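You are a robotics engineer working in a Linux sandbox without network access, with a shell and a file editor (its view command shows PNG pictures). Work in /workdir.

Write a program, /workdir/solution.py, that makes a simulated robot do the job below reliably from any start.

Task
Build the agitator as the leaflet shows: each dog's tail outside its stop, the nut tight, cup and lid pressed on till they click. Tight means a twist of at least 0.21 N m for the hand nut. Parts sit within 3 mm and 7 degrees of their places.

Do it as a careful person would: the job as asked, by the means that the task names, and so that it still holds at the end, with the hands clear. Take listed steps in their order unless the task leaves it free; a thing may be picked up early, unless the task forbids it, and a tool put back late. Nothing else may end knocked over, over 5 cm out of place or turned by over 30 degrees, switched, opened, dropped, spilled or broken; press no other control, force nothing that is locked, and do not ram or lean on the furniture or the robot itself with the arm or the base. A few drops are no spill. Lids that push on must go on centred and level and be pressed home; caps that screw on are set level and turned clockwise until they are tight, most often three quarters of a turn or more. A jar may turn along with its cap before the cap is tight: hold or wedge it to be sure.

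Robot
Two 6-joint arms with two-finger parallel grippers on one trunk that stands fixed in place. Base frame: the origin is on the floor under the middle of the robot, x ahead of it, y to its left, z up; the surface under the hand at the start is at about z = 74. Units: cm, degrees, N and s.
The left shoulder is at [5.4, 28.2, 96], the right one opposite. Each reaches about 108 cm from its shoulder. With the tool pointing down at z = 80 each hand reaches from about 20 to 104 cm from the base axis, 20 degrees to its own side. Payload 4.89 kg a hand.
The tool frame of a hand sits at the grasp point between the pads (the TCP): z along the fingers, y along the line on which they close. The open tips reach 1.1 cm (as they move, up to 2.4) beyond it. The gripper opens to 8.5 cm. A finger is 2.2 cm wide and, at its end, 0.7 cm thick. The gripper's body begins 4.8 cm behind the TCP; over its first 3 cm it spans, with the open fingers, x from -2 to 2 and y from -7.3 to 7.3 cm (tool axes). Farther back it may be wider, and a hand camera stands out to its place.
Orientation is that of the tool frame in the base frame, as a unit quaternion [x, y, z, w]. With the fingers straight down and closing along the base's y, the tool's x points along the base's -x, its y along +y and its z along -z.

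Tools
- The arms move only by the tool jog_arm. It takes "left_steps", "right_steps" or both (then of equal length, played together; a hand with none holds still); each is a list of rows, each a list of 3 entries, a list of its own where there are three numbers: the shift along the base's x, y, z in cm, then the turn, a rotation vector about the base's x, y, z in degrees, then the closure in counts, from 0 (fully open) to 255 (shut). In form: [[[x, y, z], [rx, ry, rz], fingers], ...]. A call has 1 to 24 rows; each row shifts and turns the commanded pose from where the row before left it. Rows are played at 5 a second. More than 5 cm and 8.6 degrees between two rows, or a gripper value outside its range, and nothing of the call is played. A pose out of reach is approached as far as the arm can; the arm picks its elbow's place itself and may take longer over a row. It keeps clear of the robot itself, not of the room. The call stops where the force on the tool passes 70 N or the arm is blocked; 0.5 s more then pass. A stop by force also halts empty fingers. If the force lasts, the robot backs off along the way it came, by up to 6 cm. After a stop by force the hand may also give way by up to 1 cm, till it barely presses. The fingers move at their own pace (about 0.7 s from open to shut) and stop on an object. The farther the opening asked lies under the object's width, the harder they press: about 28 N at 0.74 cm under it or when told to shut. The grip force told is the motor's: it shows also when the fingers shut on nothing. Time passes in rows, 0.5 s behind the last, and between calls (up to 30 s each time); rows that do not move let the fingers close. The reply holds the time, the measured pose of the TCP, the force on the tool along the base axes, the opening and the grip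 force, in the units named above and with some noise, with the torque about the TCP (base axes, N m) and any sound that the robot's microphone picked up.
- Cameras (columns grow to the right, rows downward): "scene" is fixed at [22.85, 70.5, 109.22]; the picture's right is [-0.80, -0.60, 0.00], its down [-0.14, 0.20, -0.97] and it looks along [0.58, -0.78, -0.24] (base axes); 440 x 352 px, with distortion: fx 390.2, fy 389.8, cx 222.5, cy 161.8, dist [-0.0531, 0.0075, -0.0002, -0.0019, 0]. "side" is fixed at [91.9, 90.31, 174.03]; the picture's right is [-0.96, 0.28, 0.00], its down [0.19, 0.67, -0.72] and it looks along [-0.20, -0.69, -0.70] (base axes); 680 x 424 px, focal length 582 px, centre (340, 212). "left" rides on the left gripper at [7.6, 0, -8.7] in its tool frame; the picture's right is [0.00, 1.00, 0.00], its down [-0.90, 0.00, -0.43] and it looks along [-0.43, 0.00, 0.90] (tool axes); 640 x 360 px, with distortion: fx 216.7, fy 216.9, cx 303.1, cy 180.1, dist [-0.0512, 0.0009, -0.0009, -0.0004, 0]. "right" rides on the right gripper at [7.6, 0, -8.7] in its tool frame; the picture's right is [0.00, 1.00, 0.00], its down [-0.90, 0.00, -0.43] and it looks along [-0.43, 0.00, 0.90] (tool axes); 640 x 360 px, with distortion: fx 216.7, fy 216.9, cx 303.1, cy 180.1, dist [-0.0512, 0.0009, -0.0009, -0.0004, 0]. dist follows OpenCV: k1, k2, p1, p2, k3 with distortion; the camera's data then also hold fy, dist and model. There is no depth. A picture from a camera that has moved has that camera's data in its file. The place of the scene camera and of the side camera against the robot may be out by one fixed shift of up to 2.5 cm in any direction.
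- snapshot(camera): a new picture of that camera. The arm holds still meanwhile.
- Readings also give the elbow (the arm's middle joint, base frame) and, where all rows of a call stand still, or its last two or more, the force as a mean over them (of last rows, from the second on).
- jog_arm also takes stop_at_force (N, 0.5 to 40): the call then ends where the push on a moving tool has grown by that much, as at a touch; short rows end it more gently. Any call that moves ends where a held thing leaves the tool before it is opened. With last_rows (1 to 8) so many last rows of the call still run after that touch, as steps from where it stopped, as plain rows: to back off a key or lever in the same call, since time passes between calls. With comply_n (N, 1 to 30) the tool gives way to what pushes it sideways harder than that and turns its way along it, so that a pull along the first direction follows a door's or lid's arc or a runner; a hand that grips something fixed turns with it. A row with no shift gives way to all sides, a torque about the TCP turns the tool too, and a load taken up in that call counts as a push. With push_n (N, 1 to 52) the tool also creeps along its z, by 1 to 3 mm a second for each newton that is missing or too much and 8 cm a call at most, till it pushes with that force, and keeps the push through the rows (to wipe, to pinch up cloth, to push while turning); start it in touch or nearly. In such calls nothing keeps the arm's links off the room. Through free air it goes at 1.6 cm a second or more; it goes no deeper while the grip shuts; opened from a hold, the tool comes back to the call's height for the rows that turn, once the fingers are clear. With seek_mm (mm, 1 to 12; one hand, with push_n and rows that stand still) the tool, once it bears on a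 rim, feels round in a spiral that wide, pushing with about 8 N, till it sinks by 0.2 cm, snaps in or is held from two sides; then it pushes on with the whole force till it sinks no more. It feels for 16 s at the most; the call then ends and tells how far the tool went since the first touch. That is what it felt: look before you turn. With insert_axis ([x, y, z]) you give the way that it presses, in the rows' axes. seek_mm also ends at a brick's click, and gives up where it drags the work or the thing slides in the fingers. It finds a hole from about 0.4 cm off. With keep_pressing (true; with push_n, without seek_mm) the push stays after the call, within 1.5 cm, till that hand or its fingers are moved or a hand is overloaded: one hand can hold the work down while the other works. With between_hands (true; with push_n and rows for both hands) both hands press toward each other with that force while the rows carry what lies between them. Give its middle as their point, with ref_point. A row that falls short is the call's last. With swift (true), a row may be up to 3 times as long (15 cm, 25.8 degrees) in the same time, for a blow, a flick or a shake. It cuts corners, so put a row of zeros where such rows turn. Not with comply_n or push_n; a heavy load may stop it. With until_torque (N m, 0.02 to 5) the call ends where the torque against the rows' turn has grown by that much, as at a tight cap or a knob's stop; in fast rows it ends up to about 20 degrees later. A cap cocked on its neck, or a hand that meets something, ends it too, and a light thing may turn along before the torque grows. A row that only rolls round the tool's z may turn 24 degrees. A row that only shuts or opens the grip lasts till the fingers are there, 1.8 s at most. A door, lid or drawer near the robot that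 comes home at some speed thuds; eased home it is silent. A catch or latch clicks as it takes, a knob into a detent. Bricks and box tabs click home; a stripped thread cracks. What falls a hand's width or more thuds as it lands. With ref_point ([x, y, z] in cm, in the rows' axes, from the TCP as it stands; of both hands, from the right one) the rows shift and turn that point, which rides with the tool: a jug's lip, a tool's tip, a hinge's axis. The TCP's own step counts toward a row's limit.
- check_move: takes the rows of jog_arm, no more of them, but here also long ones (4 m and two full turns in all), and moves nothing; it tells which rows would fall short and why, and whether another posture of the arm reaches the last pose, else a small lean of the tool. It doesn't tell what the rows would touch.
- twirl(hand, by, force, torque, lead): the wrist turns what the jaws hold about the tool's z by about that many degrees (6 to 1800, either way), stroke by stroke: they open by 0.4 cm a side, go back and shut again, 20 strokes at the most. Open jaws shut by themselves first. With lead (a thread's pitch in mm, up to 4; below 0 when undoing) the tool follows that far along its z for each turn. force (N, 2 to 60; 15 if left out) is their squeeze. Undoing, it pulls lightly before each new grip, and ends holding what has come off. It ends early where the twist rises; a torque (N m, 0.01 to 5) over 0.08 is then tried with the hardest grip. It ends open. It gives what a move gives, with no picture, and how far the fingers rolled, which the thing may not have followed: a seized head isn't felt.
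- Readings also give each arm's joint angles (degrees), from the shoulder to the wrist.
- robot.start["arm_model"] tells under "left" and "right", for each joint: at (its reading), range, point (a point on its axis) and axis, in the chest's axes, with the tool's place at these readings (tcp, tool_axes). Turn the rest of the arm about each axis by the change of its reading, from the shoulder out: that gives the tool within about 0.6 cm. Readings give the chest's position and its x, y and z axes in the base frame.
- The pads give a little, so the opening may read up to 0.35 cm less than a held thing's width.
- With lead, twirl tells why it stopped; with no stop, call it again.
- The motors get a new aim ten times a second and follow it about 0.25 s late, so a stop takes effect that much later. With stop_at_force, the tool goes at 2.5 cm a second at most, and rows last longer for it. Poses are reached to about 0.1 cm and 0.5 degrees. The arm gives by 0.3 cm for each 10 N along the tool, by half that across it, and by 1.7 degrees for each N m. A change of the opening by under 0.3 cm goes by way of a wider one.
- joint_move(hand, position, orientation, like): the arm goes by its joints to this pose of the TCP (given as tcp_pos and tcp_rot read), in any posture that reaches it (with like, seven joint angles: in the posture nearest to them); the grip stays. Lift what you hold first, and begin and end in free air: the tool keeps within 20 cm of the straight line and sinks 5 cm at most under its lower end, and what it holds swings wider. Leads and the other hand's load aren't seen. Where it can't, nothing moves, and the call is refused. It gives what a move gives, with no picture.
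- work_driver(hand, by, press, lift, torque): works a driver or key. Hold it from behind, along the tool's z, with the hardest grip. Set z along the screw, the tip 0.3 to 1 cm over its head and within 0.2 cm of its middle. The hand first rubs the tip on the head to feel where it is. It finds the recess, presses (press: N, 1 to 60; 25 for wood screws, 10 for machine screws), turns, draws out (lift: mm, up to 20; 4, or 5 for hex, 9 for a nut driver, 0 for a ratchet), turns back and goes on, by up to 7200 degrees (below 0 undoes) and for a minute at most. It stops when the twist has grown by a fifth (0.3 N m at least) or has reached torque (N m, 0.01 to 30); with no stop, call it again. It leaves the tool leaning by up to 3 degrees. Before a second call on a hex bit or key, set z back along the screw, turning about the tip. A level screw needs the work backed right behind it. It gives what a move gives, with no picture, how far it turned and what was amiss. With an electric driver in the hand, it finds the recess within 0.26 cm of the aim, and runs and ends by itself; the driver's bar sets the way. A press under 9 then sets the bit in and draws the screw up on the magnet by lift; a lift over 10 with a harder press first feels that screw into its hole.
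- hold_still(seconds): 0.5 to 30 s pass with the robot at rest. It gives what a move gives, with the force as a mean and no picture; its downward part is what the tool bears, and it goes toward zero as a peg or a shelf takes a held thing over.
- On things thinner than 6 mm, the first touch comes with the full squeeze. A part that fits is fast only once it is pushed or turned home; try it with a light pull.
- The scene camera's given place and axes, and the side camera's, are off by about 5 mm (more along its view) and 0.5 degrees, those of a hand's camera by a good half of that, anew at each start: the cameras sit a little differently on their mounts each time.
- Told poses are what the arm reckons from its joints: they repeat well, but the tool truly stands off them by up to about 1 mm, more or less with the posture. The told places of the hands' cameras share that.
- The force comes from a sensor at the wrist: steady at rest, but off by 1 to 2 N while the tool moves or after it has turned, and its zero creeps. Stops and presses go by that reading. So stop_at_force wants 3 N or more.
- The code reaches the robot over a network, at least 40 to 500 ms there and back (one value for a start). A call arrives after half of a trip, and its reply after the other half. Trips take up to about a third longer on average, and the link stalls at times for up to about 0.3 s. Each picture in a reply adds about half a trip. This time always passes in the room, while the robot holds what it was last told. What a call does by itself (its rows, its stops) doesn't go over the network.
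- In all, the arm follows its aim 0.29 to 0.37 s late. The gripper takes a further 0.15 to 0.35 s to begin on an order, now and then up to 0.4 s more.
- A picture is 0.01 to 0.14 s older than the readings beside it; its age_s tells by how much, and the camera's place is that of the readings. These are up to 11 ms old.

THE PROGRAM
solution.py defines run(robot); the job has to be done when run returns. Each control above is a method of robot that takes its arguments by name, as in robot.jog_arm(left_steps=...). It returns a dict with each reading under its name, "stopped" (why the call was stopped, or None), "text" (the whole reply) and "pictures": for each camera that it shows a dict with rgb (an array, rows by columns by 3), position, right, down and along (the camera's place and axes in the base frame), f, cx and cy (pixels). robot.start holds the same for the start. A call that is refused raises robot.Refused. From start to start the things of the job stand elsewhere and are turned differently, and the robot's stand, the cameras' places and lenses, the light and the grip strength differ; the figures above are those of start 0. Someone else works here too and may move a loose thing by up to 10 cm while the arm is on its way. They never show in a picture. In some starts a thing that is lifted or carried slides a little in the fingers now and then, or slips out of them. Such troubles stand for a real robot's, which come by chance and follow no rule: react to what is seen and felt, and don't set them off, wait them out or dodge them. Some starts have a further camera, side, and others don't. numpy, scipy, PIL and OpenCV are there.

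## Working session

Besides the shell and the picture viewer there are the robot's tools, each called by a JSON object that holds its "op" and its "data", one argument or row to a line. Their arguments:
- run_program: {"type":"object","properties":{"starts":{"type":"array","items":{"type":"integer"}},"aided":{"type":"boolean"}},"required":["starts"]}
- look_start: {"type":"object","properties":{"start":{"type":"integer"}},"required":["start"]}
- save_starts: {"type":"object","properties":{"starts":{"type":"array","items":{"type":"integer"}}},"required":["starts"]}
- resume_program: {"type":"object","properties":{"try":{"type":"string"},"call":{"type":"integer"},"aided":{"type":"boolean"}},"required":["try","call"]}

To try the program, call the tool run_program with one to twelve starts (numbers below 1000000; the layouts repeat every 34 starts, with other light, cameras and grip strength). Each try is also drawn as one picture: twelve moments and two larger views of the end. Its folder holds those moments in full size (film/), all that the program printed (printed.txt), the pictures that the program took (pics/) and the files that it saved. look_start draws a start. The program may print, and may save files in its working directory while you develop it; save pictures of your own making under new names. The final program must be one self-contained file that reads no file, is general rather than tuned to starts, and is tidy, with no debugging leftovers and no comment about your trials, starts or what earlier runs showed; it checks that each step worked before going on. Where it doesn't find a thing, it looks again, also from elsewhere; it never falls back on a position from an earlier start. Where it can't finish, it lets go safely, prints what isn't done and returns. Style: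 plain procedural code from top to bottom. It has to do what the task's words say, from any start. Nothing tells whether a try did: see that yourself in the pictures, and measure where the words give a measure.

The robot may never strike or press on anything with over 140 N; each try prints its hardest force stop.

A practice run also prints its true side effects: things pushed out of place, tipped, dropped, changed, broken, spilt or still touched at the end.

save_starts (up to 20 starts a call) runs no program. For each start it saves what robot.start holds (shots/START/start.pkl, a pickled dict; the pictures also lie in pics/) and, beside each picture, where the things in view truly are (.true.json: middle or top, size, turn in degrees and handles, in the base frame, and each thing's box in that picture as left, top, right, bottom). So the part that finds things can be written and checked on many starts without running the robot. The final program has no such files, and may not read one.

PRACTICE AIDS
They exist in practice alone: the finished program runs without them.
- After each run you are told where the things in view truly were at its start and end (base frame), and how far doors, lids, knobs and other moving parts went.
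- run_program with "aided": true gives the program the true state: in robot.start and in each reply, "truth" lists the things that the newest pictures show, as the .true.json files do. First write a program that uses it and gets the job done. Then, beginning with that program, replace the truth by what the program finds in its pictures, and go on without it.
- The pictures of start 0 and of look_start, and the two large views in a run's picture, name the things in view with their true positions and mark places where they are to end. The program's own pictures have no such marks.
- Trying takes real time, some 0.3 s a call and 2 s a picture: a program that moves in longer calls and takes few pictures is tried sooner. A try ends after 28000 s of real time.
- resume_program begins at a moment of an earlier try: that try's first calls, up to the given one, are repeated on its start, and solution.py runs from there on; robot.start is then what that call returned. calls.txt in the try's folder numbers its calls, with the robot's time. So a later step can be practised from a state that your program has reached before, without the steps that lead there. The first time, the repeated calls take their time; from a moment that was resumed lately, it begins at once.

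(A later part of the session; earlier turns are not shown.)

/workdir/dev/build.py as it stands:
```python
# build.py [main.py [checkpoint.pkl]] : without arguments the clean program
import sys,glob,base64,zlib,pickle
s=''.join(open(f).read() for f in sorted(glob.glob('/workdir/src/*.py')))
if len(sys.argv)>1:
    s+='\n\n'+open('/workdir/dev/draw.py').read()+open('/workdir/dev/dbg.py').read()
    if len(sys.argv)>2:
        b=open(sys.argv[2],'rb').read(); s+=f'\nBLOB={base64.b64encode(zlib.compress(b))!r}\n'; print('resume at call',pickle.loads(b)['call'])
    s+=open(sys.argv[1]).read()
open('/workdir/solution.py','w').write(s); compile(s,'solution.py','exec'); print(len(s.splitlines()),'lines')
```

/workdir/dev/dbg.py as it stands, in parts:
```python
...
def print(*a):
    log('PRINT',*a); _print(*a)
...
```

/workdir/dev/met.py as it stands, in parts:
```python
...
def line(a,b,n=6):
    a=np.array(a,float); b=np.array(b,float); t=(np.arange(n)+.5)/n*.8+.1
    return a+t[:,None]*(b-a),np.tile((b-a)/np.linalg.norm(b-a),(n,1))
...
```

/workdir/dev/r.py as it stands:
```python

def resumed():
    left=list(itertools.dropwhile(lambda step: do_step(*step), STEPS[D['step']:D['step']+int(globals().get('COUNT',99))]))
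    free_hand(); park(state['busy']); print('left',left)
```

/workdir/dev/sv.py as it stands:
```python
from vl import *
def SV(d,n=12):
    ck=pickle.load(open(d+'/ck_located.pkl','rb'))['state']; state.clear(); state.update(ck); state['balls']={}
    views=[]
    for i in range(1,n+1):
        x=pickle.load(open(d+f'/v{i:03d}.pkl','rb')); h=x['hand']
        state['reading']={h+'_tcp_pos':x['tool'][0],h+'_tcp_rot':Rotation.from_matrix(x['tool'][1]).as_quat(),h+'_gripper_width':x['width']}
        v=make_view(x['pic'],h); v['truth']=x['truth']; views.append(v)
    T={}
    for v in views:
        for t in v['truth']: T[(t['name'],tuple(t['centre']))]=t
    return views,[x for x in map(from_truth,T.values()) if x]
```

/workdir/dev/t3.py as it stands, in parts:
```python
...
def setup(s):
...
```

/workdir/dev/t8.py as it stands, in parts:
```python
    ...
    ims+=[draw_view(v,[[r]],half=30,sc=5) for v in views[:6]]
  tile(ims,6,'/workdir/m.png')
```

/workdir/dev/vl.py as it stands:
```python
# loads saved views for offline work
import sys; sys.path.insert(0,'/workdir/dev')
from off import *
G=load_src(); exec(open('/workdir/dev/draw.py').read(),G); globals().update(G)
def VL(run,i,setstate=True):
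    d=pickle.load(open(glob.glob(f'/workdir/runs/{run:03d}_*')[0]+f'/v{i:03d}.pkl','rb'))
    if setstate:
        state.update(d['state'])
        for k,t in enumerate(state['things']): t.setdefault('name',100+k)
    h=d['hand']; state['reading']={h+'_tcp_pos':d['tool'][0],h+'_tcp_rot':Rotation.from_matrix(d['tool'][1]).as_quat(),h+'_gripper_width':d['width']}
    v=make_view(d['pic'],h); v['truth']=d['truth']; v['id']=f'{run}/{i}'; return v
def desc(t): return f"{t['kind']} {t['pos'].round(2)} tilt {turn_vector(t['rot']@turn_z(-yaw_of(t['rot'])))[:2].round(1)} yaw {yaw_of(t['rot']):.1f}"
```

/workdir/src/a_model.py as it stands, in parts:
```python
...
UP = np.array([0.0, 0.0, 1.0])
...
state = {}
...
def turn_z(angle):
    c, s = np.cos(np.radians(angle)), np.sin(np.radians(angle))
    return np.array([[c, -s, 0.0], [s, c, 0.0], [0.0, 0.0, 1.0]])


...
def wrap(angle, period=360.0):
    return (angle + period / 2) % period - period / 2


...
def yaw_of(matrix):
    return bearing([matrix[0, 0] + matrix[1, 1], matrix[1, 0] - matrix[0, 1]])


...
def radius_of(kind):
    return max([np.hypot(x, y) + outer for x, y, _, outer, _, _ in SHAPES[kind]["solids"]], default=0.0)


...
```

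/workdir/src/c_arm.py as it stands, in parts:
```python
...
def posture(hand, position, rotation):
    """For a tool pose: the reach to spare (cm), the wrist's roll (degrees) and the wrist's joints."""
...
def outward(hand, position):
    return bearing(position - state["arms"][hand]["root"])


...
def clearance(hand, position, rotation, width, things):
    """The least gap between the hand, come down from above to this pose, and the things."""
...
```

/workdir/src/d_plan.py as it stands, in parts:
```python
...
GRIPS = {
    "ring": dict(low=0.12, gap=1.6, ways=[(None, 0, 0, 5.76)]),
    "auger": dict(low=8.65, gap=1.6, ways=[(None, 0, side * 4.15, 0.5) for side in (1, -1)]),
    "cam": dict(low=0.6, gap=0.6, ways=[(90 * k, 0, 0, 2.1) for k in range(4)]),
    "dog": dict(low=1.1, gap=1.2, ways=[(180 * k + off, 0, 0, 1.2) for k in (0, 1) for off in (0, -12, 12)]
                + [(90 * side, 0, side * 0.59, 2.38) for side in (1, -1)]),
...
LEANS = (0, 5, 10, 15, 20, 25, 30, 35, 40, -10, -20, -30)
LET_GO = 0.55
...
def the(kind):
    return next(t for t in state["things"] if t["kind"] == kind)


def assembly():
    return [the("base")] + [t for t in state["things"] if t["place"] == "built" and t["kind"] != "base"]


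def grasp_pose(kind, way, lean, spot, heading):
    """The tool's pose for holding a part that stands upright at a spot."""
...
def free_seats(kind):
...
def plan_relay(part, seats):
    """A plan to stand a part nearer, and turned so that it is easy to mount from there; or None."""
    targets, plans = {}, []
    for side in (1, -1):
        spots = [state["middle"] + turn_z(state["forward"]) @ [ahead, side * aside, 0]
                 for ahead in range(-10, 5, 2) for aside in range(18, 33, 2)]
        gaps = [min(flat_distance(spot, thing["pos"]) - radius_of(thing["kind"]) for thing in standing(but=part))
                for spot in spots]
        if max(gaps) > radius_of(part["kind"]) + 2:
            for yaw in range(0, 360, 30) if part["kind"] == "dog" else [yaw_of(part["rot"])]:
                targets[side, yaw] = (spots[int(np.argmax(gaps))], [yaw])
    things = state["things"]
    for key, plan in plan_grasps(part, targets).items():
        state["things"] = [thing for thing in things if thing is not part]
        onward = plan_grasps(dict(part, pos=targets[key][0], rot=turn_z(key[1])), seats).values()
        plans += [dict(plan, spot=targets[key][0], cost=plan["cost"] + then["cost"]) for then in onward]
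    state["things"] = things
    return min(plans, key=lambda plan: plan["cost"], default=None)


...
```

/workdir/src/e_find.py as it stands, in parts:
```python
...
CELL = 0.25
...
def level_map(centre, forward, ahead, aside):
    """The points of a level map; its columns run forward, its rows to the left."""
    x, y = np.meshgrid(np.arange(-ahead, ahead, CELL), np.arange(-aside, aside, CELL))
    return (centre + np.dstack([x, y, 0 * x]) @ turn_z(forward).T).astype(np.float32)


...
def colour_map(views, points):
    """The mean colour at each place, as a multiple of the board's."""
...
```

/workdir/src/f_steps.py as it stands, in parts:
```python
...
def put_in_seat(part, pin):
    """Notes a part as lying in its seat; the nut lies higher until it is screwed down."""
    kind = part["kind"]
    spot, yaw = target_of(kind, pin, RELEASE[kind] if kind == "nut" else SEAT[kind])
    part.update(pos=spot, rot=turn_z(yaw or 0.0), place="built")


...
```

```bash
cd /workdir/dev && cat > t11.py <<'E'
from t3 import *
for s in (18,19):
    b=setup(s); print(s,b['pos'])
    for k in ('ring','auger','cam'): put_in_seat(the(k),0)
    for pin,(spot,yaws) in free_seats('dog').items():
        ok=[]
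        for hand, way in itertools.product(state["hands"], GRIPS['dog']["ways"]):
          r=[]
          for lean in LEANS:
            pose=grasp_pose('dog',way,lean,spot,yaws[0]+way[0])
            sp=min(posture(hand,pose[0]+l*UP,pose[1])[0] for l in (0,6))
            if sp>-2 : r.append((lean,round(sp,1),round(clearance(hand,*pose,way[3]+LET_GO,assembly()),2)))
          if r: ok.append((hand[0],way[0],round(wrap(yaws[0]+way[0]-outward(hand,spot))),r[:4]))
        print(pin,spot.round(1),yaws); print(*ok,sep='\n')
E
python t11.py 2>&1 | sed 's/np.float64//g; s/[()]//g' | cut -c1-200
```

```text
18 [87.2  2.9 74.9]
0 [87.2  0.3 94.4] [-23.0]
'l', 0, 4, [10, -0.1, -0.11, 15, 2.2, -0.15, 20, 4.4, -0.17, 25, 6.6, -0.14]
'l', -12, -8, [10, -0.2, -0.34, 15, 2.1, -0.3, 20, 4.4, -0.3, 25, 6.5, -0.31]
'l', 12, 16, [10, -0.3, 0.09, 15, 1.9, 0.04, 20, 4.1, 0.0, 25, 6.2, -0.01]
'l', 180, -176, [-10, -0.1, -0.11, -20, 4.4, -0.17, -30, 8.8, -0.1]
'l', 168, 172, [-10, -0.2, -0.34, -20, 4.4, -0.3, -30, 8.7, -0.35]
'l', 192, -164, [-10, -0.3, 0.09, -20, 4.1, 0.0, -30, 8.2, 0.06]
'r', 0, -51, [15, -0.5, -0.15, 20, 0.9, -0.17, 25, 2.3, -0.14, 30, 3.7, -0.1]
'r', -12, -63, [15, -1.7, -0.3, 20, -0.7, -0.3, 25, 0.4, -0.31, 30, 1.5, -0.35]
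'r', 12, -39, [10, -1.4, 0.09, 15, 0.5, 0.04, 20, 2.2, 0.0, 25, 3.9, -0.01]
'r', 180, 129, [-20, 0.9, -0.17, -30, 3.7, -0.1]
'r', 168, 117, [-20, -0.7, -0.3, -30, 1.5, -0.35]
'r', 192, 141, [-10, -1.4, 0.09, -20, 2.2, 0.0, -30, 5.6, 0.06]
'r', 90, 39, [10, -1.8, 0.48, 15, -0.1, 0.48, 20, 1.7, 0.44, 25, 3.4, 0.36]
'r', -90, -141, [-10, -1.8, 0.48, -20, 1.7, 0.44, -30, 5.2, 0.4]
1 [89.8  2.9 94.4] [67.0]
'l', 192, -76, [40, -1.8, 0.14]
'l', 90, -178, [-10, -1.2, 0.48, -20, 3.3, 0.31, -30, 7.7, 0.03]
'l', -90, 2, [10, -1.2, 0.48, 15, 1.1, 0.42, 20, 3.3, 0.31, 25, 5.5, 0.18]
'r', 0, 39, [20, -1.2, -0.17, 25, 0.5, -0.14, 30, 2.3, -0.1, 35, 4.0, -0.16]
'r', -12, 27, [20, -0.1, -0.3, 25, 1.8, -0.31, 30, 3.8, -0.35, 35, 5.7, -0.33]
'r', 12, 51, [25, -1.1, -0.01, 30, 0.3, 0.06, 35, 1.7, 0.07, 40, 3.1, 0.07]
'r', 180, -141, [-20, -1.2, -0.17, -30, 2.3, -0.1]
'r', 168, -153, [-20, -0.1, -0.3, -30, 3.8, -0.35]
'r', 192, -129, [-30, 0.3, 0.06]
'r', 90, 129, [-30, -0.2, 0.03]
'r', -90, -51, [25, -1.6, 0.18, 30, -0.2, 0.03, 35, 1.1, -0.15, 40, 2.3, -0.18]
2 [87.2  5.5 94.4] [157.0]
'l', 0, -179, [-10, 2.0, -0.05, -20, 6.6, -0.1, -30, 11.0, -0.04]
'l', -12, 169, [-10, 1.9, -0.19, -20, 6.4, -0.15, -30, 10.8, 0.05]
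'l', 12, -167, [-10, 1.9, -0.0, -20, 6.3, 0.06, -30, 10.6, 0.11]
'l', 180, 1, [5, -0.3, -0.1, 10, 2.0, -0.05, 15, 4.3, -0.08, 20, 6.6, -0.1]
'l', 168, -11, [5, -0.4, -0.19, 10, 1.9, -0.19, 15, 4.2, -0.18, 20, 6.4, -0.15]
'l', 192, 13, [5, -0.4, -0.0, 10, 1.9, -0.0, 15, 4.1, 0.03, 20, 6.3, 0.06]
'r', 0, 127, [-20, -1.8, -0.1, -30, 0.8, -0.04]
'r', -12, 115, [-30, -1.5, 0.05]
'r', 12, 139, [-20, -0.4, 0.06, -30, 2.8, 0.11]
'r', 180, -53, [20, -1.8, -0.1, 25, -0.5, -0.09, 30, 0.8, -0.04, 35, 2.1, -0.01]
'r', 168, -65, [30, -1.5, 0.05, 35, -0.6, 0.13, 40, 0.3, 0.13]
'r', 192, -41, [20, -0.4, 0.06, 25, 1.2, 0.08, 30, 2.8, 0.11, 35, 4.4, 0.06]
'r', 90, -143, [-20, 0.3, 0.31, -30, 3.9, 0.03]
'r', -90, 37, [15, -1.5, 0.42, 20, 0.3, 0.31, 25, 2.1, 0.18, 30, 3.9, 0.03]
3 [84.6  2.9 94.4] [247.0]
'l', 0, -87, [0, -1.5, -0.03, 5, -1.4, -0.04, 10, -1.4, -0.11, 15, -1.3, -0.15]
'l', -12, -99, [0, -1.5, -0.19, 5, -1.9, -0.28, -10, -0.7, -0.19, -20, 0.0, -0.15]
'l', 12, -75, [0, -1.5, 0.02, 5, -0.9, 0.07, 10, -0.4, 0.09, 15, 0.2, 0.04]
'l', 180, 93, [0, -1.5, -0.03, 5, -1.6, -0.1, 10, -1.7, -0.05, 15, -1.8, -0.08]
'l', 168, 81, [0, -1.5, -0.19, 5, -1.1, -0.19, 10, -0.7, -0.19, 15, -0.4, -0.18]
'l', 192, 105, [0, -1.5, 0.02, -10, -0.4, 0.09, -20, 0.8, 0.0, -30, 1.9, 0.06]
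'l', 90, 3, [0, -1.5, 0.26, 5, 0.8, 0.33, 10, 3.1, 0.48, 15, 5.4, 0.48]
'l', -90, -177, [0, -1.5, 0.26, -10, 3.1, 0.48, -20, 7.7, 0.44, -30, 12.1, 0.4]
'r', 0, -143, [-10, -0.4, -0.05, -20, 3.3, -0.1, -30, 6.9, -0.04]
'r', -12, -155, [-10, 0.1, -0.19, -20, 4.3, -0.15, -30, 8.3, 0.05]
'r', 12, -131, [-10, -1.1, -0.0, -20, 1.9, 0.06, -30, 4.9, 0.11]
'r', 180, 37, [10, -0.4, -0.05, 15, 1.4, -0.08, 20, 3.3, -0.1, 25, 5.0, -0.09]
'r', 168, 25, [5, -2.0, -0.19, 10, 0.1, -0.19, 15, 2.2, -0.18, 20, 4.3, -0.15]
'r', 192, 49, [10, -1.1, -0.0, 15, 0.4, 0.03, 20, 1.9, 0.06, 25, 3.4, 0.08]
'r', 90, -53, [10, -0.7, 0.48, 15, 0.7, 0.48, 20, 2.1, 0.44, 25, 3.5, 0.36]
'r', -90, 127, [-10, -0.7, 0.48, -20, 2.1, 0.44, -30, 4.8, 0.4]
19 [86.7  5.  74.9]
0 [86.7  2.4 94.4] [-22.0]
'l', 0, 4, [5, -1.2, -0.04, 10, 1.1, -0.11, 15, 3.4, -0.15, 20, 5.6, -0.17]
'l', -12, -8, [5, -1.2, -0.28, 10, 1.1, -0.34, 15, 3.3, -0.3, 20, 5.6, -0.3]
'l', 12, 16, [5, -1.3, 0.07, 10, 0.9, 0.09, 15, 3.1, 0.04, 20, 5.3, 0.0]
'l', 180, -176, [-10, 1.1, -0.11, -20, 5.6, -0.17, -30, 10.0, -0.1]
'l', 168, 172, [-10, 1.1, -0.34, -20, 5.6, -0.3, -30, 9.9, -0.35]
'l', 192, -164, [-10, 0.9, 0.09, -20, 5.3, 0.0, -30, 9.5, 0.06]
'r', 0, -51, [15, -1.1, -0.15, 20, 0.3, -0.17, 25, 1.7, -0.14, 30, 3.1, -0.1]
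'r', -12, -63, [20, -1.3, -0.3, 25, -0.2, -0.31, 30, 0.8, -0.35, 35, 1.8, -0.33]
'r', 12, -39, [10, -1.9, 0.09, 15, -0.1, 0.04, 20, 1.6, 0.0, 25, 3.3, -0.01]
'r', 180, 129, [-20, 0.3, -0.17, -30, 3.1, -0.1]
'r', 168, 117, [-20, -1.3, -0.3, -30, 0.8, -0.35]
'r', 192, 141, [-10, -1.9, 0.09, -20, 1.6, 0.0, -30, 5.0, 0.06]
'r', 90, 39, [15, -0.6, 0.48, 20, 1.1, 0.44, 25, 2.9, 0.36, 30, 4.6, 0.4]
'r', -90, -141, [-20, 1.1, 0.44, -30, 4.6, 0.4]
1 [89.3  5.  94.4] [68.0]
'l', -12, 80, [35, -1.6, -0.33, 40, -1.1, -0.23]
'l', 12, 104, [-30, -1.6, 0.11]
'l', 192, -76, [30, -1.6, 0.11, 35, -1.1, 0.06, 40, -0.6, 0.14]
'l', 90, -178, [-10, 0.0, 0.48, -20, 4.5, 0.31, -30, 8.9, 0.03]
'l', -90, 2, [10, 0.0, 0.48, 15, 2.3, 0.42, 20, 4.5, 0.31, 25, 6.7, 0.18]
'r', 0, 39, [20, -1.8, -0.17, 25, -0.0, -0.14, 30, 1.8, -0.1, 35, 3.5, -0.16]
'r', -12, 27, [20, -0.7, -0.3, 25, 1.3, -0.31, 30, 3.2, -0.35, 35, 5.2, -0.33]
'r', 12, 51, [25, -1.7, -0.01, 30, -0.2, 0.06, 35, 1.2, 0.07, 40, 2.6, 0.07]
'r', 180, -141, [-20, -1.8, -0.17, -30, 1.8, -0.1]
'r', 168, -153, [-20, -0.7, -0.3, -30, 3.2, -0.35]
'r', 192, -129, [-30, -0.2, 0.06]
'r', 90, 129, [-30, -0.8, 0.03]
'r', -90, -51, [30, -0.8, 0.03, 35, 0.5, -0.15, 40, 1.7, -0.18]
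2 [86.7  7.6 94.4] [158.0]
'l', 0, -179, [0, -1.4, -0.03, -10, 3.2, -0.05, -20, 7.8, -0.1, -30, 12.2, -0.04]
'l', -12, 169, [0, -1.4, -0.19, -10, 3.1, -0.19, -20, 7.6, -0.15, -30, 12.0, 0.05]
'l', 12, -167, [0, -1.4, 0.02, -10, 3.1, -0.0, -20, 7.6, 0.06, -30, 11.8, 0.11]
'l', 180, 1, [0, -1.4, -0.03, 5, 0.9, -0.1, 10, 3.2, -0.05, 15, 5.5, -0.08]
'l', 168, -11, [0, -1.4, -0.19, 5, 0.8, -0.19, 10, 3.1, -0.19, 15, 5.4, -0.18]
'l', 192, 13, [0, -1.4, 0.02, 5, 0.8, -0.0, 10, 3.1, -0.0, 15, 5.4, 0.03]
'l', 90, -89, [0, -0.9, 0.26, 5, -0.9, 0.33, 10, -1.0, 0.48, 15, -1.0, 0.48]
'l', -90, 91, [0, -0.9, 0.26, 5, -0.9, 0.41, 10, -0.9, 0.48, 15, -0.9, 0.42]
'r', 0, 126, [-30, 0.2, -0.04]
'r', 12, 138, [-20, -1.1, 0.06, -30, 2.2, 0.11]
'r', 180, -54, [25, -1.1, -0.09, 30, 0.2, -0.04, 35, 1.5, -0.01, 40, 2.6, 0.13]
'r', 168, -66, [35, -1.2, 0.13, 40, -0.4, 0.13]
'r', 192, -42, [20, -1.1, 0.06, 25, 0.6, 0.08, 30, 2.2, 0.11, 35, 3.7, 0.06]
'r', 90, -144, [-20, -0.3, 0.31, -30, 3.4, 0.03]
'r', -90, 36, [20, -0.3, 0.31, 25, 1.5, 0.18, 30, 3.4, 0.03, 35, 5.1, -0.15]
3 [84.1  5.  94.4] [248.0]
'l', 0, -87, [0, -0.3, -0.03, 5, -0.2, -0.04, 10, -0.2, -0.11, 15, -0.1, -0.15]
'l', -12, -99, [0, -0.3, -0.19, 5, -0.7, -0.28, 10, -1.2, -0.34, 15, -1.6, -0.3]
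'l', 12, -75, [0, -0.3, 0.02, 5, 0.3, 0.07, 10, 0.8, 0.09, 15, 1.4, 0.04]
'l', 180, 93, [0, -0.3, -0.03, 5, -0.4, -0.1, 10, -0.5, -0.05, 15, -0.6, -0.08]
'l', 168, 81, [0, -0.3, -0.19, 5, 0.1, -0.19, 10, 0.5, -0.19, 15, 0.9, -0.18]
'l', 192, 105, [0, -0.3, 0.02, 5, -0.9, -0.0, 10, -1.5, -0.0, -10, 0.8, 0.09]
'l', 90, 3, [0, -0.3, 0.26, 5, 2.0, 0.33, 10, 4.3, 0.48, 15, 6.6, 0.48]
'l', -90, -177, [0, -0.3, 0.26, -10, 4.3, 0.48, -20, 8.9, 0.44, -30, 13.3, 0.4]
'r', 0, -143, [-10, -1.0, -0.05, -20, 2.7, -0.1, -30, 6.3, -0.04]
'r', -12, -155, [-10, -0.5, -0.19, -20, 3.7, -0.15, -30, 7.7, 0.05]
'r', 12, -131, [-10, -1.7, -0.0, -20, 1.3, 0.06, -30, 4.3, 0.11]
'r', 180, 37, [10, -1.0, -0.05, 15, 0.9, -0.08, 20, 2.7, -0.1, 25, 4.5, -0.09]
'r', 168, 25, [10, -0.5, -0.19, 15, 1.6, -0.18, 20, 3.7, -0.15, 25, 5.7, -0.1]
'r', 192, 49, [10, -1.7, -0.0, 15, -0.2, 0.03, 20, 1.3, 0.06, 25, 2.8, 0.08]
'r', 90, -53, [10, -1.3, 0.48, 15, 0.1, 0.48, 20, 1.5, 0.44, 25, 2.8, 0.36]
'r', -90, 127, [-10, -1.3, 0.48, -20, 1.5, 0.44, -30, 4.2, 0.4]
```

```bash
cd /workdir/dev && cat > t11.py <<'E'
from t3 import *
A=[]
for s in range(34):
    b=setup(s); R=turn_z(yaw_of(b['rot'])+90)
    for t in state['things']:
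        if t['kind'] not in('leaflet','rest','base'): A.append((*((t['pos']-b['pos'])@R)[:2],radius_of(t['kind']),s))
    print(s,round(wrap(state['forward']-yaw_of(b['rot'])-90)),end='; ')
A=np.array(A); print(); print(np.sort(A[:,0]-A[:,2])[:20].round(1)); print(np.sort(A[:,0]+A[:,2])[-10:].round(1)); print(np.sort(A[:,1])[[0,1,2,3,-3,-2,-1]].round(1))
from sv import SV
views,T=SV('/workdir/runs/018_start18'); pts=level_map(state['middle'],0,35,65); c=colour_map(views,pts)
im=(np.clip(c/2.2,0,1)**.7*255).astype(np.uint8)[::-1,:,::-1].copy()
for x in range(-30,31,10): cv2.putText(im,str(x),(int((x+35)/CELL),12),0,.35,(0,255,255)); cv2.line(im,(int((x+35)/CELL),0),(int((x+35)/CELL),20),(0,255,255))
cv2.imwrite('/workdir/m.png',cv2.resize(im,None,fx=1.8,fy=1.8))
E
python t11.py
```

```text
0 0; 1 -1; 2 -4; 3 -5; 4 0; 5 -11; 6 -9; 7 -1; 8 -8; 9 -4; 10 -1; 11 -2; 12 6; 13 3; 14 0; 15 1; 16 -1; 17 -4; 18 2; 19 2; 20 -1; 21 -9; 22 -4; 23 8; 24 -7; 25 -5; 26 3; 27 -12; 28 4; 29 0; 30 5; 31 2; 32 6; 33 -7; 
[-20.9 -20.8 -20.6 -20.5 -20.4 -20.4 -20.2 -20.2 -19.8 -19.8 -19.8 -19.8
 -19.7 -19.7 -19.7 -19.7 -19.7 -19.5 -19.5 -19.5]
[14.8 15.  15.4 15.4 15.6 15.8 15.8 16.3 16.3 16.4]
[-43.6 -43.5 -43.4 -43.3  44.5  44.6  45. ]
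```

View /workdir/m.png

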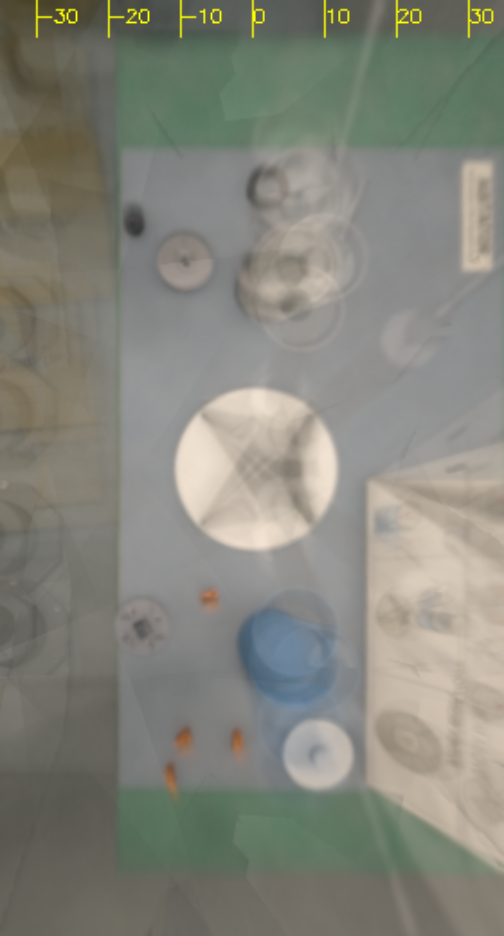

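```bash
cd /workdir && python - <<'E'
s=open('src/d_plan.py').read()
old=s[s.index('    for side in (1, -1):\n        spots'):s.index('        gaps = [min(')]
s=s.replace(old,'''    for side in (-24, -10, 10, 24):
        spots = [state["middle"] + turn_z(state["forward"]) @ [ahead, side + aside, 0]
                 for ahead in np.linspace(radius_of(part["kind"]) - 15.5, 0, 8) for aside in range(-4, 5, 2)]
''').replace('radius_of(part["kind"]) + 2:','radius_of(part["kind"]) + 1.5:')
open('src/d_plan.py','w').write(s)
E
cd dev && (python t3.py 18 1 9  > /tmp/a.txt 2>&1 & python t3.py 19 25 13 > /tmp/b.txt 2>&1; wait; cat /tmp/a.txt /tmp/b.txt); cd .. && python dev/build.py dev/r.py
```

```text
18 lr l20/6 l25/8 l20/8 r30p/30 r30p/30 l35/45 NONE>Rr0/31>l20p/28 l20/24 l20/6 r30/12 r30/12 8
1 lr l15/6 l25/8 r20/8 r20p/24 r30/42 r10/49 r25p/62>Rr0/29>l20p/24 l20/24 l15/6 r20/6 r25/9 12
9 lr l25/9 l30/12 r20/8 r10p/27 r20p/30 r20p/37 r10/69>Rr20/37>r20p/25 l25/9 l25/9 r20/6 r20/8 8
19 lr l15/7 l30/12 l25/11 r30p/31 r25p/34 r40/50>Rr0/28>l20p/24 r25p/56>Rr20p/65 l20/6 l15/6 r30/12 r30/13 14
25 lr l20/6 l25/8 r15/6 l15p/21 r15p/22 r20p/23 NONE>Rr20/36>l20p/28 l20/6 l20/6 r15/5 r15/6 8
13 lr l10/5 l20/6 r15/5 l15p/21 r15p/21 r20p/26 r0p/56>Rr5/43>l5p/18 l10/3 l10/3 r15/5 r20/6 12
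1504 lines
```

{"op": "run_program", "data": {
  "starts": [1,5,8,14,18,19,24,32],
  "aided": true
}}

```text
start 1: the program ran to its end; ended at 1067 s after 552 calls; force stops 0; side effects: none; picture: runs/019_start1/film.png
truly, at the start (base frame, cm): agitator base middle [84.7, 0.4, 86.8], turned -89.0 degrees; thrust ring middle [73.5, 18.8, 75.3], turned -89.0 degrees; auger middle [87.5, 25.9, 79.7], turned 25.0 degrees; dog cam middle [71.9, -37.3, 75.7], turned 144.0 degrees; drive dog middle [90.5, -28.5, 75.8], turned -40.0 degrees; drive dog middle [83.3, -37.1, 75.8], turned 97.0 degrees; drive dog middle [66.7, -12.6, 75.8], turned -179.0 degrees; drive dog middle [80.4, -25.9, 75.8], turned -116.0 degrees; retainer disc middle [74.3, 28.8, 76.0], turned -89.0 degrees; hand nut middle [76.2, 38.2, 75.7], turned -113.0 degrees; softener cup middle [91.0, -20.0, 79.1], turned -89.0 degrees; cup lid middle [91.9, -39.6, 76.1], turned 93.0 degrees
truly, at the end (base frame, cm): agitator base middle [85.3, 0.1, 86.8], turned -107.0 degrees; thrust ring middle [85.3, 0.1, 84.8], turned -113.0 degrees; auger middle [85.3, 0.0, 90.1], turned -5.0 degrees; dog cam middle [85.3, 0.1, 94.7], turned 163.0 degrees; drive dog middle [88.1, -0.1, 95.2], turned -20.0 degrees; drive dog middle [85.5, 2.9, 95.2], turned 73.0 degrees; drive dog middle [85.1, -2.6, 95.2], turned -101.0 degrees; drive dog middle [82.5, 0.4, 95.2], turned 162.0 degrees; retainer disc middle [85.3, 0.1, 96.4], turned -125.0 degrees; hand nut middle [85.3, 0.1, 98.3], turned 162.0 degrees; softener cup middle [85.3, 0.0, 98.7], turned -94.0 degrees; cup lid middle [85.3, 0.0, 103.5], turned 119.0 degrees
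cam: the cam slipped out of the fingers
dog: the dog slipped out of the fingers
The agitator is built.
| 0:ring S0@4 t-0.22 l20/6 x1 -0.06 m0.58 | 57:auger l25/8 x1 -0.02 m0.66 | 77:cam r20/8 S1@89 r20/7 x1 -0.02 m0.39 | 136:dog r20p/24 S1@146 r20p/23 x1 -0.14 m0.21 | 195:dog r25/42 x1 -0.18 m0.35 | 220:dog r20/33R l20p/24 x4 -0.12 m0.27 | 271:dog r20p/26 x5 +0.57 m0.55 | 313:disc l20/6 x1 +0.06 m0.40 | 335:nut l15/6 x1 +0.11 m0.37 t+0.06 grip 39.8 strokes 27 0.40,0.40,0.40 | 499:cup r20/7 x1 -0.01 m0.59 | 523:lid r25/9 x1 -0.00 m0.55 t+0.32 | end 552 1067s ['thud', 'snap', 'snap']

start 5: the program ran to its end; ended at 1581 s after 1012 calls; force stops 0; side effects: none; picture: runs/019_start5/film.png
truly, at the start (base frame, cm): agitator base middle [82.6, -15.4, 86.8], turned -90.0 degrees; thrust ring middle [84.3, 11.0, 75.3], turned 24.0 degrees; auger middle [72.2, 25.6, 79.7], turned -12.0 degrees; dog cam middle [77.8, -35.9, 75.7], turned 11.0 degrees; drive dog middle [94.1, -48.4, 75.8], turned 172.0 degrees; drive dog middle [73.2, -48.4, 75.8], turned 170.0 degrees; drive dog middle [67.6, -47.7, 75.8], turned 2.0 degrees; drive dog middle [63.8, -41.4, 75.8], turned 34.0 degrees; retainer disc middle [69.4, 10.5, 76.0], turned 89.0 degrees; hand nut middle [87.2, 4.0, 75.7], turned -78.0 degrees; softener cup middle [88.6, -35.9, 79.1], turned -90.0 degrees; cup lid middle [85.7, -51.2, 76.1], turned 77.0 degrees
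truly, at the end (base frame, cm): agitator base middle [82.6, -15.4, 86.8], turned -90.0 degrees; thrust ring middle [82.7, -15.5, 84.8], turned 12.0 degrees; auger middle [82.6, -15.4, 90.1], turned -37.0 degrees; dog cam middle [82.6, -15.4, 94.7], turned 0.0 degrees; drive dog middle [94.1, -48.4, 75.8], turned 172.0 degrees; drive dog middle [83.2, -18.0, 95.2], turned -79.0 degrees; drive dog middle [67.2, -46.8, 75.8], turned 6.0 degrees; drive dog middle [82.1, -12.7, 95.2], turned 89.0 degrees; retainer disc middle [69.4, 10.5, 76.0], turned 89.0 degrees; hand nut middle [87.2, 4.0, 75.7], turned -78.0 degrees; softener cup middle [88.6, -35.9, 79.1], turned -90.0 degrees; cup lid middle [85.7, -51.2, 76.1], turned 77.0 degrees
dog: the dog does not show in its seat
dog: the dog does not go on
dog: the dog does not go on
dog: the dog does not go on
dog: the dog does not go on
dog: the dog does not go on
dog: the dog does not go on
dog: the dog does not go on
dog: the dog does not go on
Not done: dog, dog, disc, nut, cup, lid
| 0:ring S0@4 t-0.02 r30/12 x1 -0.08 m0.55 | 55:auger r35/17 x1 +0.06 m0.56 | 78:cam r5/3 x1 -0.06 m0.43 | 98:dog r5p/19 x1 -0.18 m0.30 | 120:dog r5p/19 x2 -0.13 m0.16 S1@147 r5p/18 S2@253 m0.27 | 279:dog r5p/18 S1@365 r5p/18 S2@462 r5p/18 S3@571 r5p/18 S4@678 r5p/18 S5@786 r5p/18 S6@905 r5p/18 | end 1012 1581s []

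start 8: the program ran to its end; ended at 825 s after 427 calls; force stops 0; side effects: none; picture: runs/019_start8/film.png
truly, at the start (base frame, cm): agitator base middle [86.7, -7.3, 86.8], turned -87.0 degrees; thrust ring middle [89.3, 15.4, 75.3], turned 177.0 degrees; auger middle [91.8, 26.1, 79.7], turned -93.0 degrees; dog cam middle [79.3, -27.2, 75.7], turned -87.0 degrees; drive dog middle [72.4, -45.0, 75.8], turned 105.0 degrees; drive dog middle [90.4, -50.5, 75.8], turned 110.0 degrees; drive dog middle [70.7, -24.4, 75.8], turned -162.0 degrees; drive dog middle [81.7, -44.0, 75.8], turned -173.0 degrees; retainer disc middle [69.4, 21.2, 76.0], turned 84.0 degrees; hand nut middle [80.3, 29.2, 75.7], turned -160.0 degrees; softener cup middle [93.8, -27.4, 79.1], turned -87.0 degrees; cup lid middle [93.4, -39.4, 76.1], turned -166.0 degrees
truly, at the end (base frame, cm): agitator base middle [86.5, -7.3, 86.8], turned -88.0 degrees; thrust ring middle [86.5, -7.3, 84.8], turned 147.0 degrees; auger middle [86.5, -7.3, 90.1], turned -117.0 degrees; dog cam middle [86.5, -7.3, 94.7], turned -88.0 degrees; drive dog middle [89.2, -6.6, 95.2], turned 1.0 degrees; drive dog middle [85.9, -4.6, 95.2], turned 94.0 degrees; drive dog middle [87.2, -10.0, 95.2], turned -88.0 degrees; drive dog middle [83.8, -8.0, 95.2], turned -178.0 degrees; retainer disc middle [86.5, -7.3, 96.4], turned 61.0 degrees; hand nut middle [86.5, -7.3, 98.3], turned 153.0 degrees; softener cup middle [86.5, -7.3, 98.7], turned -75.0 degrees; cup lid middle [86.5, -7.3, 103.5], turned -145.0 degrees
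The agitator is built.
| 0:ring S0@4 t-0.09 l30/13 x1 +0.09 m0.54 | 57:auger l30/17 x1 +0.03 m0.72 | 80:cam r15/5 x1 -0.01 m0.34 | 101:dog r15p/21 x1 -0.14 m0.32 | 125:dog r20p/23 x1 -0.21 m0.33 | 145:dog r20/34 x1 -0.07 m0.29 | 166:dog r15p/40 x1 -0.12 m0.29 | 187:disc r20/6 x1 +0.02 m0.46 | 207:nut l30/12 x1 +0.09 m0.26 t+0.04 grip 25.1 strokes 27 0.40,0.40,0.32 | 377:cup r20/6 x1 -0.07 m0.62 | 398:lid r20/6 x1 -0.07 m0.56 t+0.23 | end 427 825s ['thud', 'snap', 'snap']

start 14: the program ran to its end; ended at 1050 s after 545 calls; force stops 0; side effects: none; picture: runs/019_start14/film.png
truly, at the start (base frame, cm): agitator base middle [79.6, -1.7, 86.8], turned -91.0 degrees; thrust ring middle [75.8, 18.5, 75.3], turned 167.0 degrees; auger middle [91.1, 24.7, 79.7], turned 109.0 degrees; dog cam middle [69.1, -44.5, 75.7], turned -123.0 degrees; drive dog middle [72.7, -28.8, 75.8], turned 131.0 degrees; drive dog middle [61.7, -21.8, 75.8], turned 137.0 degrees; drive dog middle [67.4, -20.6, 75.8], turned -150.0 degrees; drive dog middle [62.2, -30.7, 75.8], turned 154.0 degrees; retainer disc middle [77.4, 42.8, 76.0], turned -90.0 degrees; hand nut middle [91.0, 15.8, 75.7], turned -30.0 degrees; softener cup middle [85.4, -22.2, 79.1], turned -91.0 degrees; cup lid middle [87.2, -41.4, 76.1], turned -100.0 degrees
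truly, at the end (base frame, cm): agitator base middle [79.6, -1.6, 86.8], turned -90.0 degrees; thrust ring middle [79.5, -1.6, 84.8], turned 151.0 degrees; auger middle [79.5, -1.6, 90.1], turned 91.0 degrees; dog cam middle [79.6, -1.7, 94.7], turned -93.0 degrees; drive dog middle [82.3, -1.2, 95.2], turned -4.0 degrees; drive dog middle [79.2, 1.1, 95.2], turned 84.0 degrees; drive dog middle [76.8, -2.1, 95.2], turned 177.0 degrees; drive dog middle [80.0, -4.4, 95.2], turned -93.0 degrees; retainer disc middle [79.6, -1.6, 96.4], turned -130.0 degrees; hand nut middle [79.6, -1.6, 98.3], turned -131.0 degrees; softener cup middle [71.9, -58.5, 78.8], turned 83.0 degrees; cup lid middle [87.2, -41.4, 76.1], turned -100.0 degrees
cup: the cup slipped out of the fingers
cup: no cup is to be seen on the board
cup: no cup is to be seen on the board
cup: no cup is to be seen on the board
cup: no cup is to be seen on the board
cup: no cup is to be seen on the board
cup: no cup is to be seen on the board
Not done: cup, lid
| 0:ring S0@4 t-0.12 l10/3 x1 +0.10 m0.56 | 57:auger l20/6 x1 +0.40 m0.59 | 78:cam r10/4 x1 -0.02 m0.47 | 98:dog r5p/18 x1 -0.18 m0.47 | 118:dog r5p/21 x1 -0.16 m0.36 | 138:dog r10p/23 x1 -0.05 m0.37 | 161:dog r20p/26 x1 -0.09 m0.39 | 183:disc l10/3 x4 -0.00 m0.37 | 219:nut l20/6 x1 +0.08 m0.36 t+0.02 grip 40.1 strokes 27 0.40,0.40,0.40 | 372:cup r10/3 S1@382 m0.13 S2@409 m0.09 S3@436 m0.12 S4@463 m0.10 S5@490 m0.09 S6@517 m0.10 | end 545 1050s ['thud']

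start 18: the program ran to its end; ended at 1306 s after 737 calls; force stops 0; side effects: none; picture: runs/019_start18/film.png
truly, at the start (base frame, cm): agitator base middle [87.2, 2.9, 86.8], turned -90.0 degrees; thrust ring middle [88.8, 41.9, 75.3], turned -25.0 degrees; auger middle [88.8, 27.7, 79.7], turned 58.0 degrees; dog cam middle [71.3, -19.0, 75.7], turned -60.0 degrees; drive dog middle [75.5, -39.4, 75.8], turned -137.0 degrees; drive dog middle [80.6, -14.9, 75.8], turned 124.0 degrees; drive dog middle [84.5, -34.6, 75.8], turned -176.0 degrees; drive dog middle [77.1, -34.3, 75.8], turned 141.0 degrees; retainer disc middle [77.3, 31.5, 76.0], turned -90.0 degrees; hand nut middle [70.4, 36.7, 75.7], turned 70.0 degrees; softener cup middle [89.3, -21.6, 79.1], turned -167.0 degrees; cup lid middle [95.6, -36.4, 76.1], turned 180.0 degrees
truly, at the end (base frame, cm): agitator base middle [87.2, 3.2, 86.8], turned -90.0 degrees; thrust ring middle [87.2, 3.2, 84.8], turned -57.0 degrees; auger middle [87.2, 3.2, 90.1], turned 45.0 degrees; dog cam middle [87.2, 3.2, 94.7], turned -2.0 degrees; drive dog middle [87.6, 0.6, 95.2], turned -84.0 degrees; drive dog middle [73.6, -14.6, 75.5], turned -166.0 degrees; drive dog middle [84.5, -26.3, 75.5], turned -92.0 degrees; retainer disc middle [77.3, 31.5, 76.0], turned -90.0 degrees; hand nut middle [70.4, 36.7, 75.7], turned 70.0 degrees; softener cup middle [89.3, -21.6, 79.1], turned -167.0 degrees; cup lid middle [95.6, -36.4, 76.1], turned 180.0 degrees
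dog: the dog does not show in its seat
dog: the dog slipped out of the fingers
dog: the dog slipped out of the fingers
dog: the dog does not show in its seat
dog: the dog does not go on
dog: the dog does not go on
dog: the dog does not go on
dog: the dog slipped out of the fingers
dog: the dog is not where it was
dog: the dog is not where it was
dog: the dog is not where it was
Not done: dog, dog, disc, nut, cup, lid
| 0:ring S0@4 t-0.09 l20/6 x1 +0.15 m0.52 | 55:auger l25/8 x1 -0.07 m0.66 | 77:cam l20/8 x1 -0.08 m0.30 | 97:dog r30p/29 x9 +0.02 m0.25 S1@153 m0.24 m0.24 m0.47 m0.22 r30p/31 S2@190 m0.27 | 216:dog r20p/37 S1@227 r30/47 x3 +0.39 m0.42 S2@283 m0.29 | 309:dog r0/24R l15p/20 S1@399 l15p/20 S2@511 l15p/20 S3@611 l15p/20 S4@647 r30p/31 S5@676 l20p/22 S6@707 l20p/27 | end 737 1306s ['thud', 'thud', 'thud']

start 19: the program ran to its end; ended at 983 s after 486 calls; force stops 0; side effects: none; picture: runs/019_start19/film.png
truly, at the start (base frame, cm): agitator base middle [86.7, 5.0, 86.8], turned -89.0 degrees; thrust ring middle [77.1, 27.9, 75.3], turned 96.0 degrees; auger middle [96.5, 26.2, 79.7], turned -101.0 degrees; dog cam middle [75.5, -19.2, 75.7], turned -18.0 degrees; drive dog middle [82.3, -31.3, 75.8], turned -146.0 degrees; drive dog middle [83.8, -22.9, 75.8], turned 105.0 degrees; drive dog middle [71.7, -36.6, 75.8], turned -141.0 degrees; drive dog middle [90.1, -22.8, 75.8], turned 82.0 degrees; retainer disc middle [92.9, 38.8, 76.0], turned -8.0 degrees; hand nut middle [67.8, 35.7, 75.7], turned 20.0 degrees; softener cup middle [93.2, -15.3, 79.1], turned -89.0 degrees; cup lid middle [91.5, -37.3, 76.1], turned 10.0 degrees
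truly, at the end (base frame, cm): agitator base middle [86.7, 5.1, 86.8], turned -90.0 degrees; thrust ring middle [86.8, 5.1, 84.8], turned 105.0 degrees; auger middle [86.8, 5.1, 90.1], turned -116.0 degrees; dog cam middle [86.7, 5.1, 94.7], turned 3.0 degrees; drive dog middle [84.1, 4.4, 95.2], turned -176.0 degrees; drive dog middle [89.4, 5.8, 95.2], turned 1.0 degrees; drive dog middle [87.4, 2.4, 95.2], turned -87.0 degrees; drive dog middle [86.0, 7.8, 95.2], turned 91.0 degrees; retainer disc middle [86.7, 5.0, 96.4], turned -32.0 degrees; hand nut middle [86.7, 5.1, 98.3], turned -45.0 degrees; softener cup middle [86.8, 5.1, 98.7], turned -75.0 degrees; cup lid middle [86.8, 5.1, 103.5], turned 53.0 degrees
The agitator is built.
| 0:ring S0@4 t-0.19 l15/6 x1 +0.05 m0.51 | 55:auger l30/12 x1 +0.00 m0.68 | 77:cam l25/11 x1 -0.05 m0.46 | 97:dog r30p/31 x1 -0.07 m0.27 | 122:dog r30p/31 x4 -0.14 m0.37 | 157:dog r0/27R l20p/23 x6 -0.16 m0.46 | 212:dog r25p/57 x2 -0.05 m0.51 | 239:disc l20/6 x1 +0.01 m0.44 | 261:nut l15/5 x3 -0.02 m0.40 t+0.08 grip 32.6 strokes 27 0.40,0.40,0.40 | 435:cup r30/12 x1 -0.05 m0.58 | 455:lid r30/13 x1 +0.05 m0.55 t+0.30 | end 486 983s ['snap', 'snap']

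start 24: the program ran to its end; ended at 766 s after 421 calls; force stops 0; side effects: none; picture: runs/019_start24/film.png
truly, at the start (base frame, cm): agitator base middle [88.3, -9.3, 86.8], turned -89.0 degrees; thrust ring middle [71.5, 20.2, 75.3], turned -152.0 degrees; auger middle [93.3, 17.1, 79.7], turned 111.0 degrees; dog cam middle [82.1, -51.1, 75.7], turned 29.0 degrees; drive dog middle [86.7, -40.8, 75.8], turned -118.0 degrees; drive dog middle [70.2, -36.8, 75.8], turned 110.0 degrees; drive dog middle [75.6, -27.3, 75.8], turned 178.0 degrees; drive dog middle [80.7, -37.1, 75.8], turned 161.0 degrees; retainer disc middle [81.0, 33.5, 76.0], turned 47.0 degrees; hand nut middle [91.2, 31.3, 75.7], turned -175.0 degrees; softener cup middle [94.4, -29.7, 79.1], turned -89.0 degrees; cup lid middle [96.0, -43.3, 76.1], turned 7.0 degrees
truly, at the end (base frame, cm): agitator base middle [88.4, -9.3, 86.8], turned -90.0 degrees; thrust ring middle [88.5, -9.3, 84.8], turned -174.0 degrees; auger middle [88.4, -9.3, 90.1], turned 92.0 degrees; dog cam middle [88.4, -9.2, 94.7], turned 90.0 degrees; drive dog middle [85.7, -9.8, 95.2], turned -179.0 degrees; drive dog middle [91.2, -8.7, 95.2], turned 0.0 degrees; drive dog middle [87.9, -6.5, 95.2], turned 90.0 degrees; drive dog middle [89.0, -11.9, 95.2], turned -88.0 degrees; retainer disc middle [88.5, -9.3, 96.4], turned 5.0 degrees; hand nut middle [88.4, -9.3, 98.3], turned 123.0 degrees; softener cup middle [88.4, -9.3, 98.7], turned -79.0 degrees; cup lid middle [88.4, -9.3, 103.5], turned 30.0 degrees
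The agitator is built.
| 0:ring S0@4 t-0.07 r20/6 x1 +0.00 m0.55 | 54:auger l35/24 x1 +0.00 m0.53 | 76:cam r20/8 x1 -0.04 m0.29 | 98:dog r15p/22 x1 -0.12 m0.28 | 121:dog r20p/27 x1 -0.13 m0.51 | 142:dog r-20p/30 x1 -0.17 m0.63 | 161:dog r20p/39 x1 -0.02 m0.38 | 184:disc l35/18 x1 +0.05 m0.48 | 206:nut l30/18 x1 +0.13 m0.33 t+0.07 grip 23.8 strokes 27 0.40,0.40,0.40 | 372:cup r20/6 x1 -0.03 m0.66 | 391:lid r25/9 x1 +0.23 m0.60 t+0.24 | end 421 766s ['snap', 'snap']

start 32: the program ran to its end; ended at 625 s after 306 calls; force stops 0; side effects: none; picture: runs/019_start32/film.png
truly, at the start (base frame, cm): agitator base middle [52.1, 62.8, 86.8], turned -46.0 degrees; thrust ring middle [36.9, 77.2, 75.3], turned -134.0 degrees; auger middle [43.2, 85.9, 79.7], turned 20.0 degrees; dog cam middle [72.1, 25.2, 75.7], turned -171.0 degrees; drive dog middle [63.0, 30.7, 75.8], turned 149.0 degrees; drive dog middle [57.8, 43.7, 75.8], turned -140.0 degrees; drive dog middle [53.5, 37.7, 75.8], turned -101.0 degrees; drive dog middle [63.4, 38.1, 75.8], turned -77.0 degrees; retainer disc middle [21.7, 95.4, 76.0], turned 100.0 degrees; hand nut middle [28.3, 82.6, 75.7], turned -122.0 degrees; softener cup middle [66.7, 47.6, 79.1], turned -71.0 degrees; cup lid middle [84.0, 36.1, 76.1], turned 83.0 degrees
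truly, at the end (base frame, cm): agitator base middle [52.1, 62.8, 86.8], turned -46.0 degrees; thrust ring middle [52.1, 62.8, 84.8], turned 177.0 degrees; auger middle [52.2, 62.8, 90.1], turned -17.0 degrees; dog cam middle [59.3, 37.6, 76.6], turned -175.0 degrees; drive dog middle [63.0, 30.7, 75.8], turned 149.0 degrees; drive dog middle [57.8, 43.7, 75.8], turned -140.0 degrees; drive dog middle [53.5, 37.7, 75.8], turned -101.0 degrees; drive dog middle [63.9, 37.9, 75.8], turned -83.0 degrees; retainer disc middle [21.7, 95.4, 76.0], turned 100.0 degrees; hand nut middle [28.3, 82.6, 75.7], turned -122.0 degrees; softener cup middle [66.7, 47.6, 79.1], turned -71.0 degrees; cup lid middle [84.0, 36.1, 76.1], turned 83.0 degrees
auger: the auger slipped out of the fingers
cam: the fingers met something over the cam
cam: the fingers met something over the cam
cam: the fingers met something over the cam
cam: the fingers met something over the cam
cam: the fingers met something over the cam
cam: the fingers met something over the cam
cam: the fingers met something over the cam
Not done: cam, dog, dog, dog, dog, disc, nut, cup, lid
| 0:ring S0@4 t+0.10 l0/1 x1 -0.02 m0.57 | 55:auger l-20/6 S1@65 l-20/6 x2 +0.10 m0.61 | 116:cam l0/0 S1@123 l0/0 S2@153 l0/0 S3@184 l0/0 S4@214 l0/0 S5@244 l0/0 S6@275 l0/0 | end 306 625s ['thud']
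```

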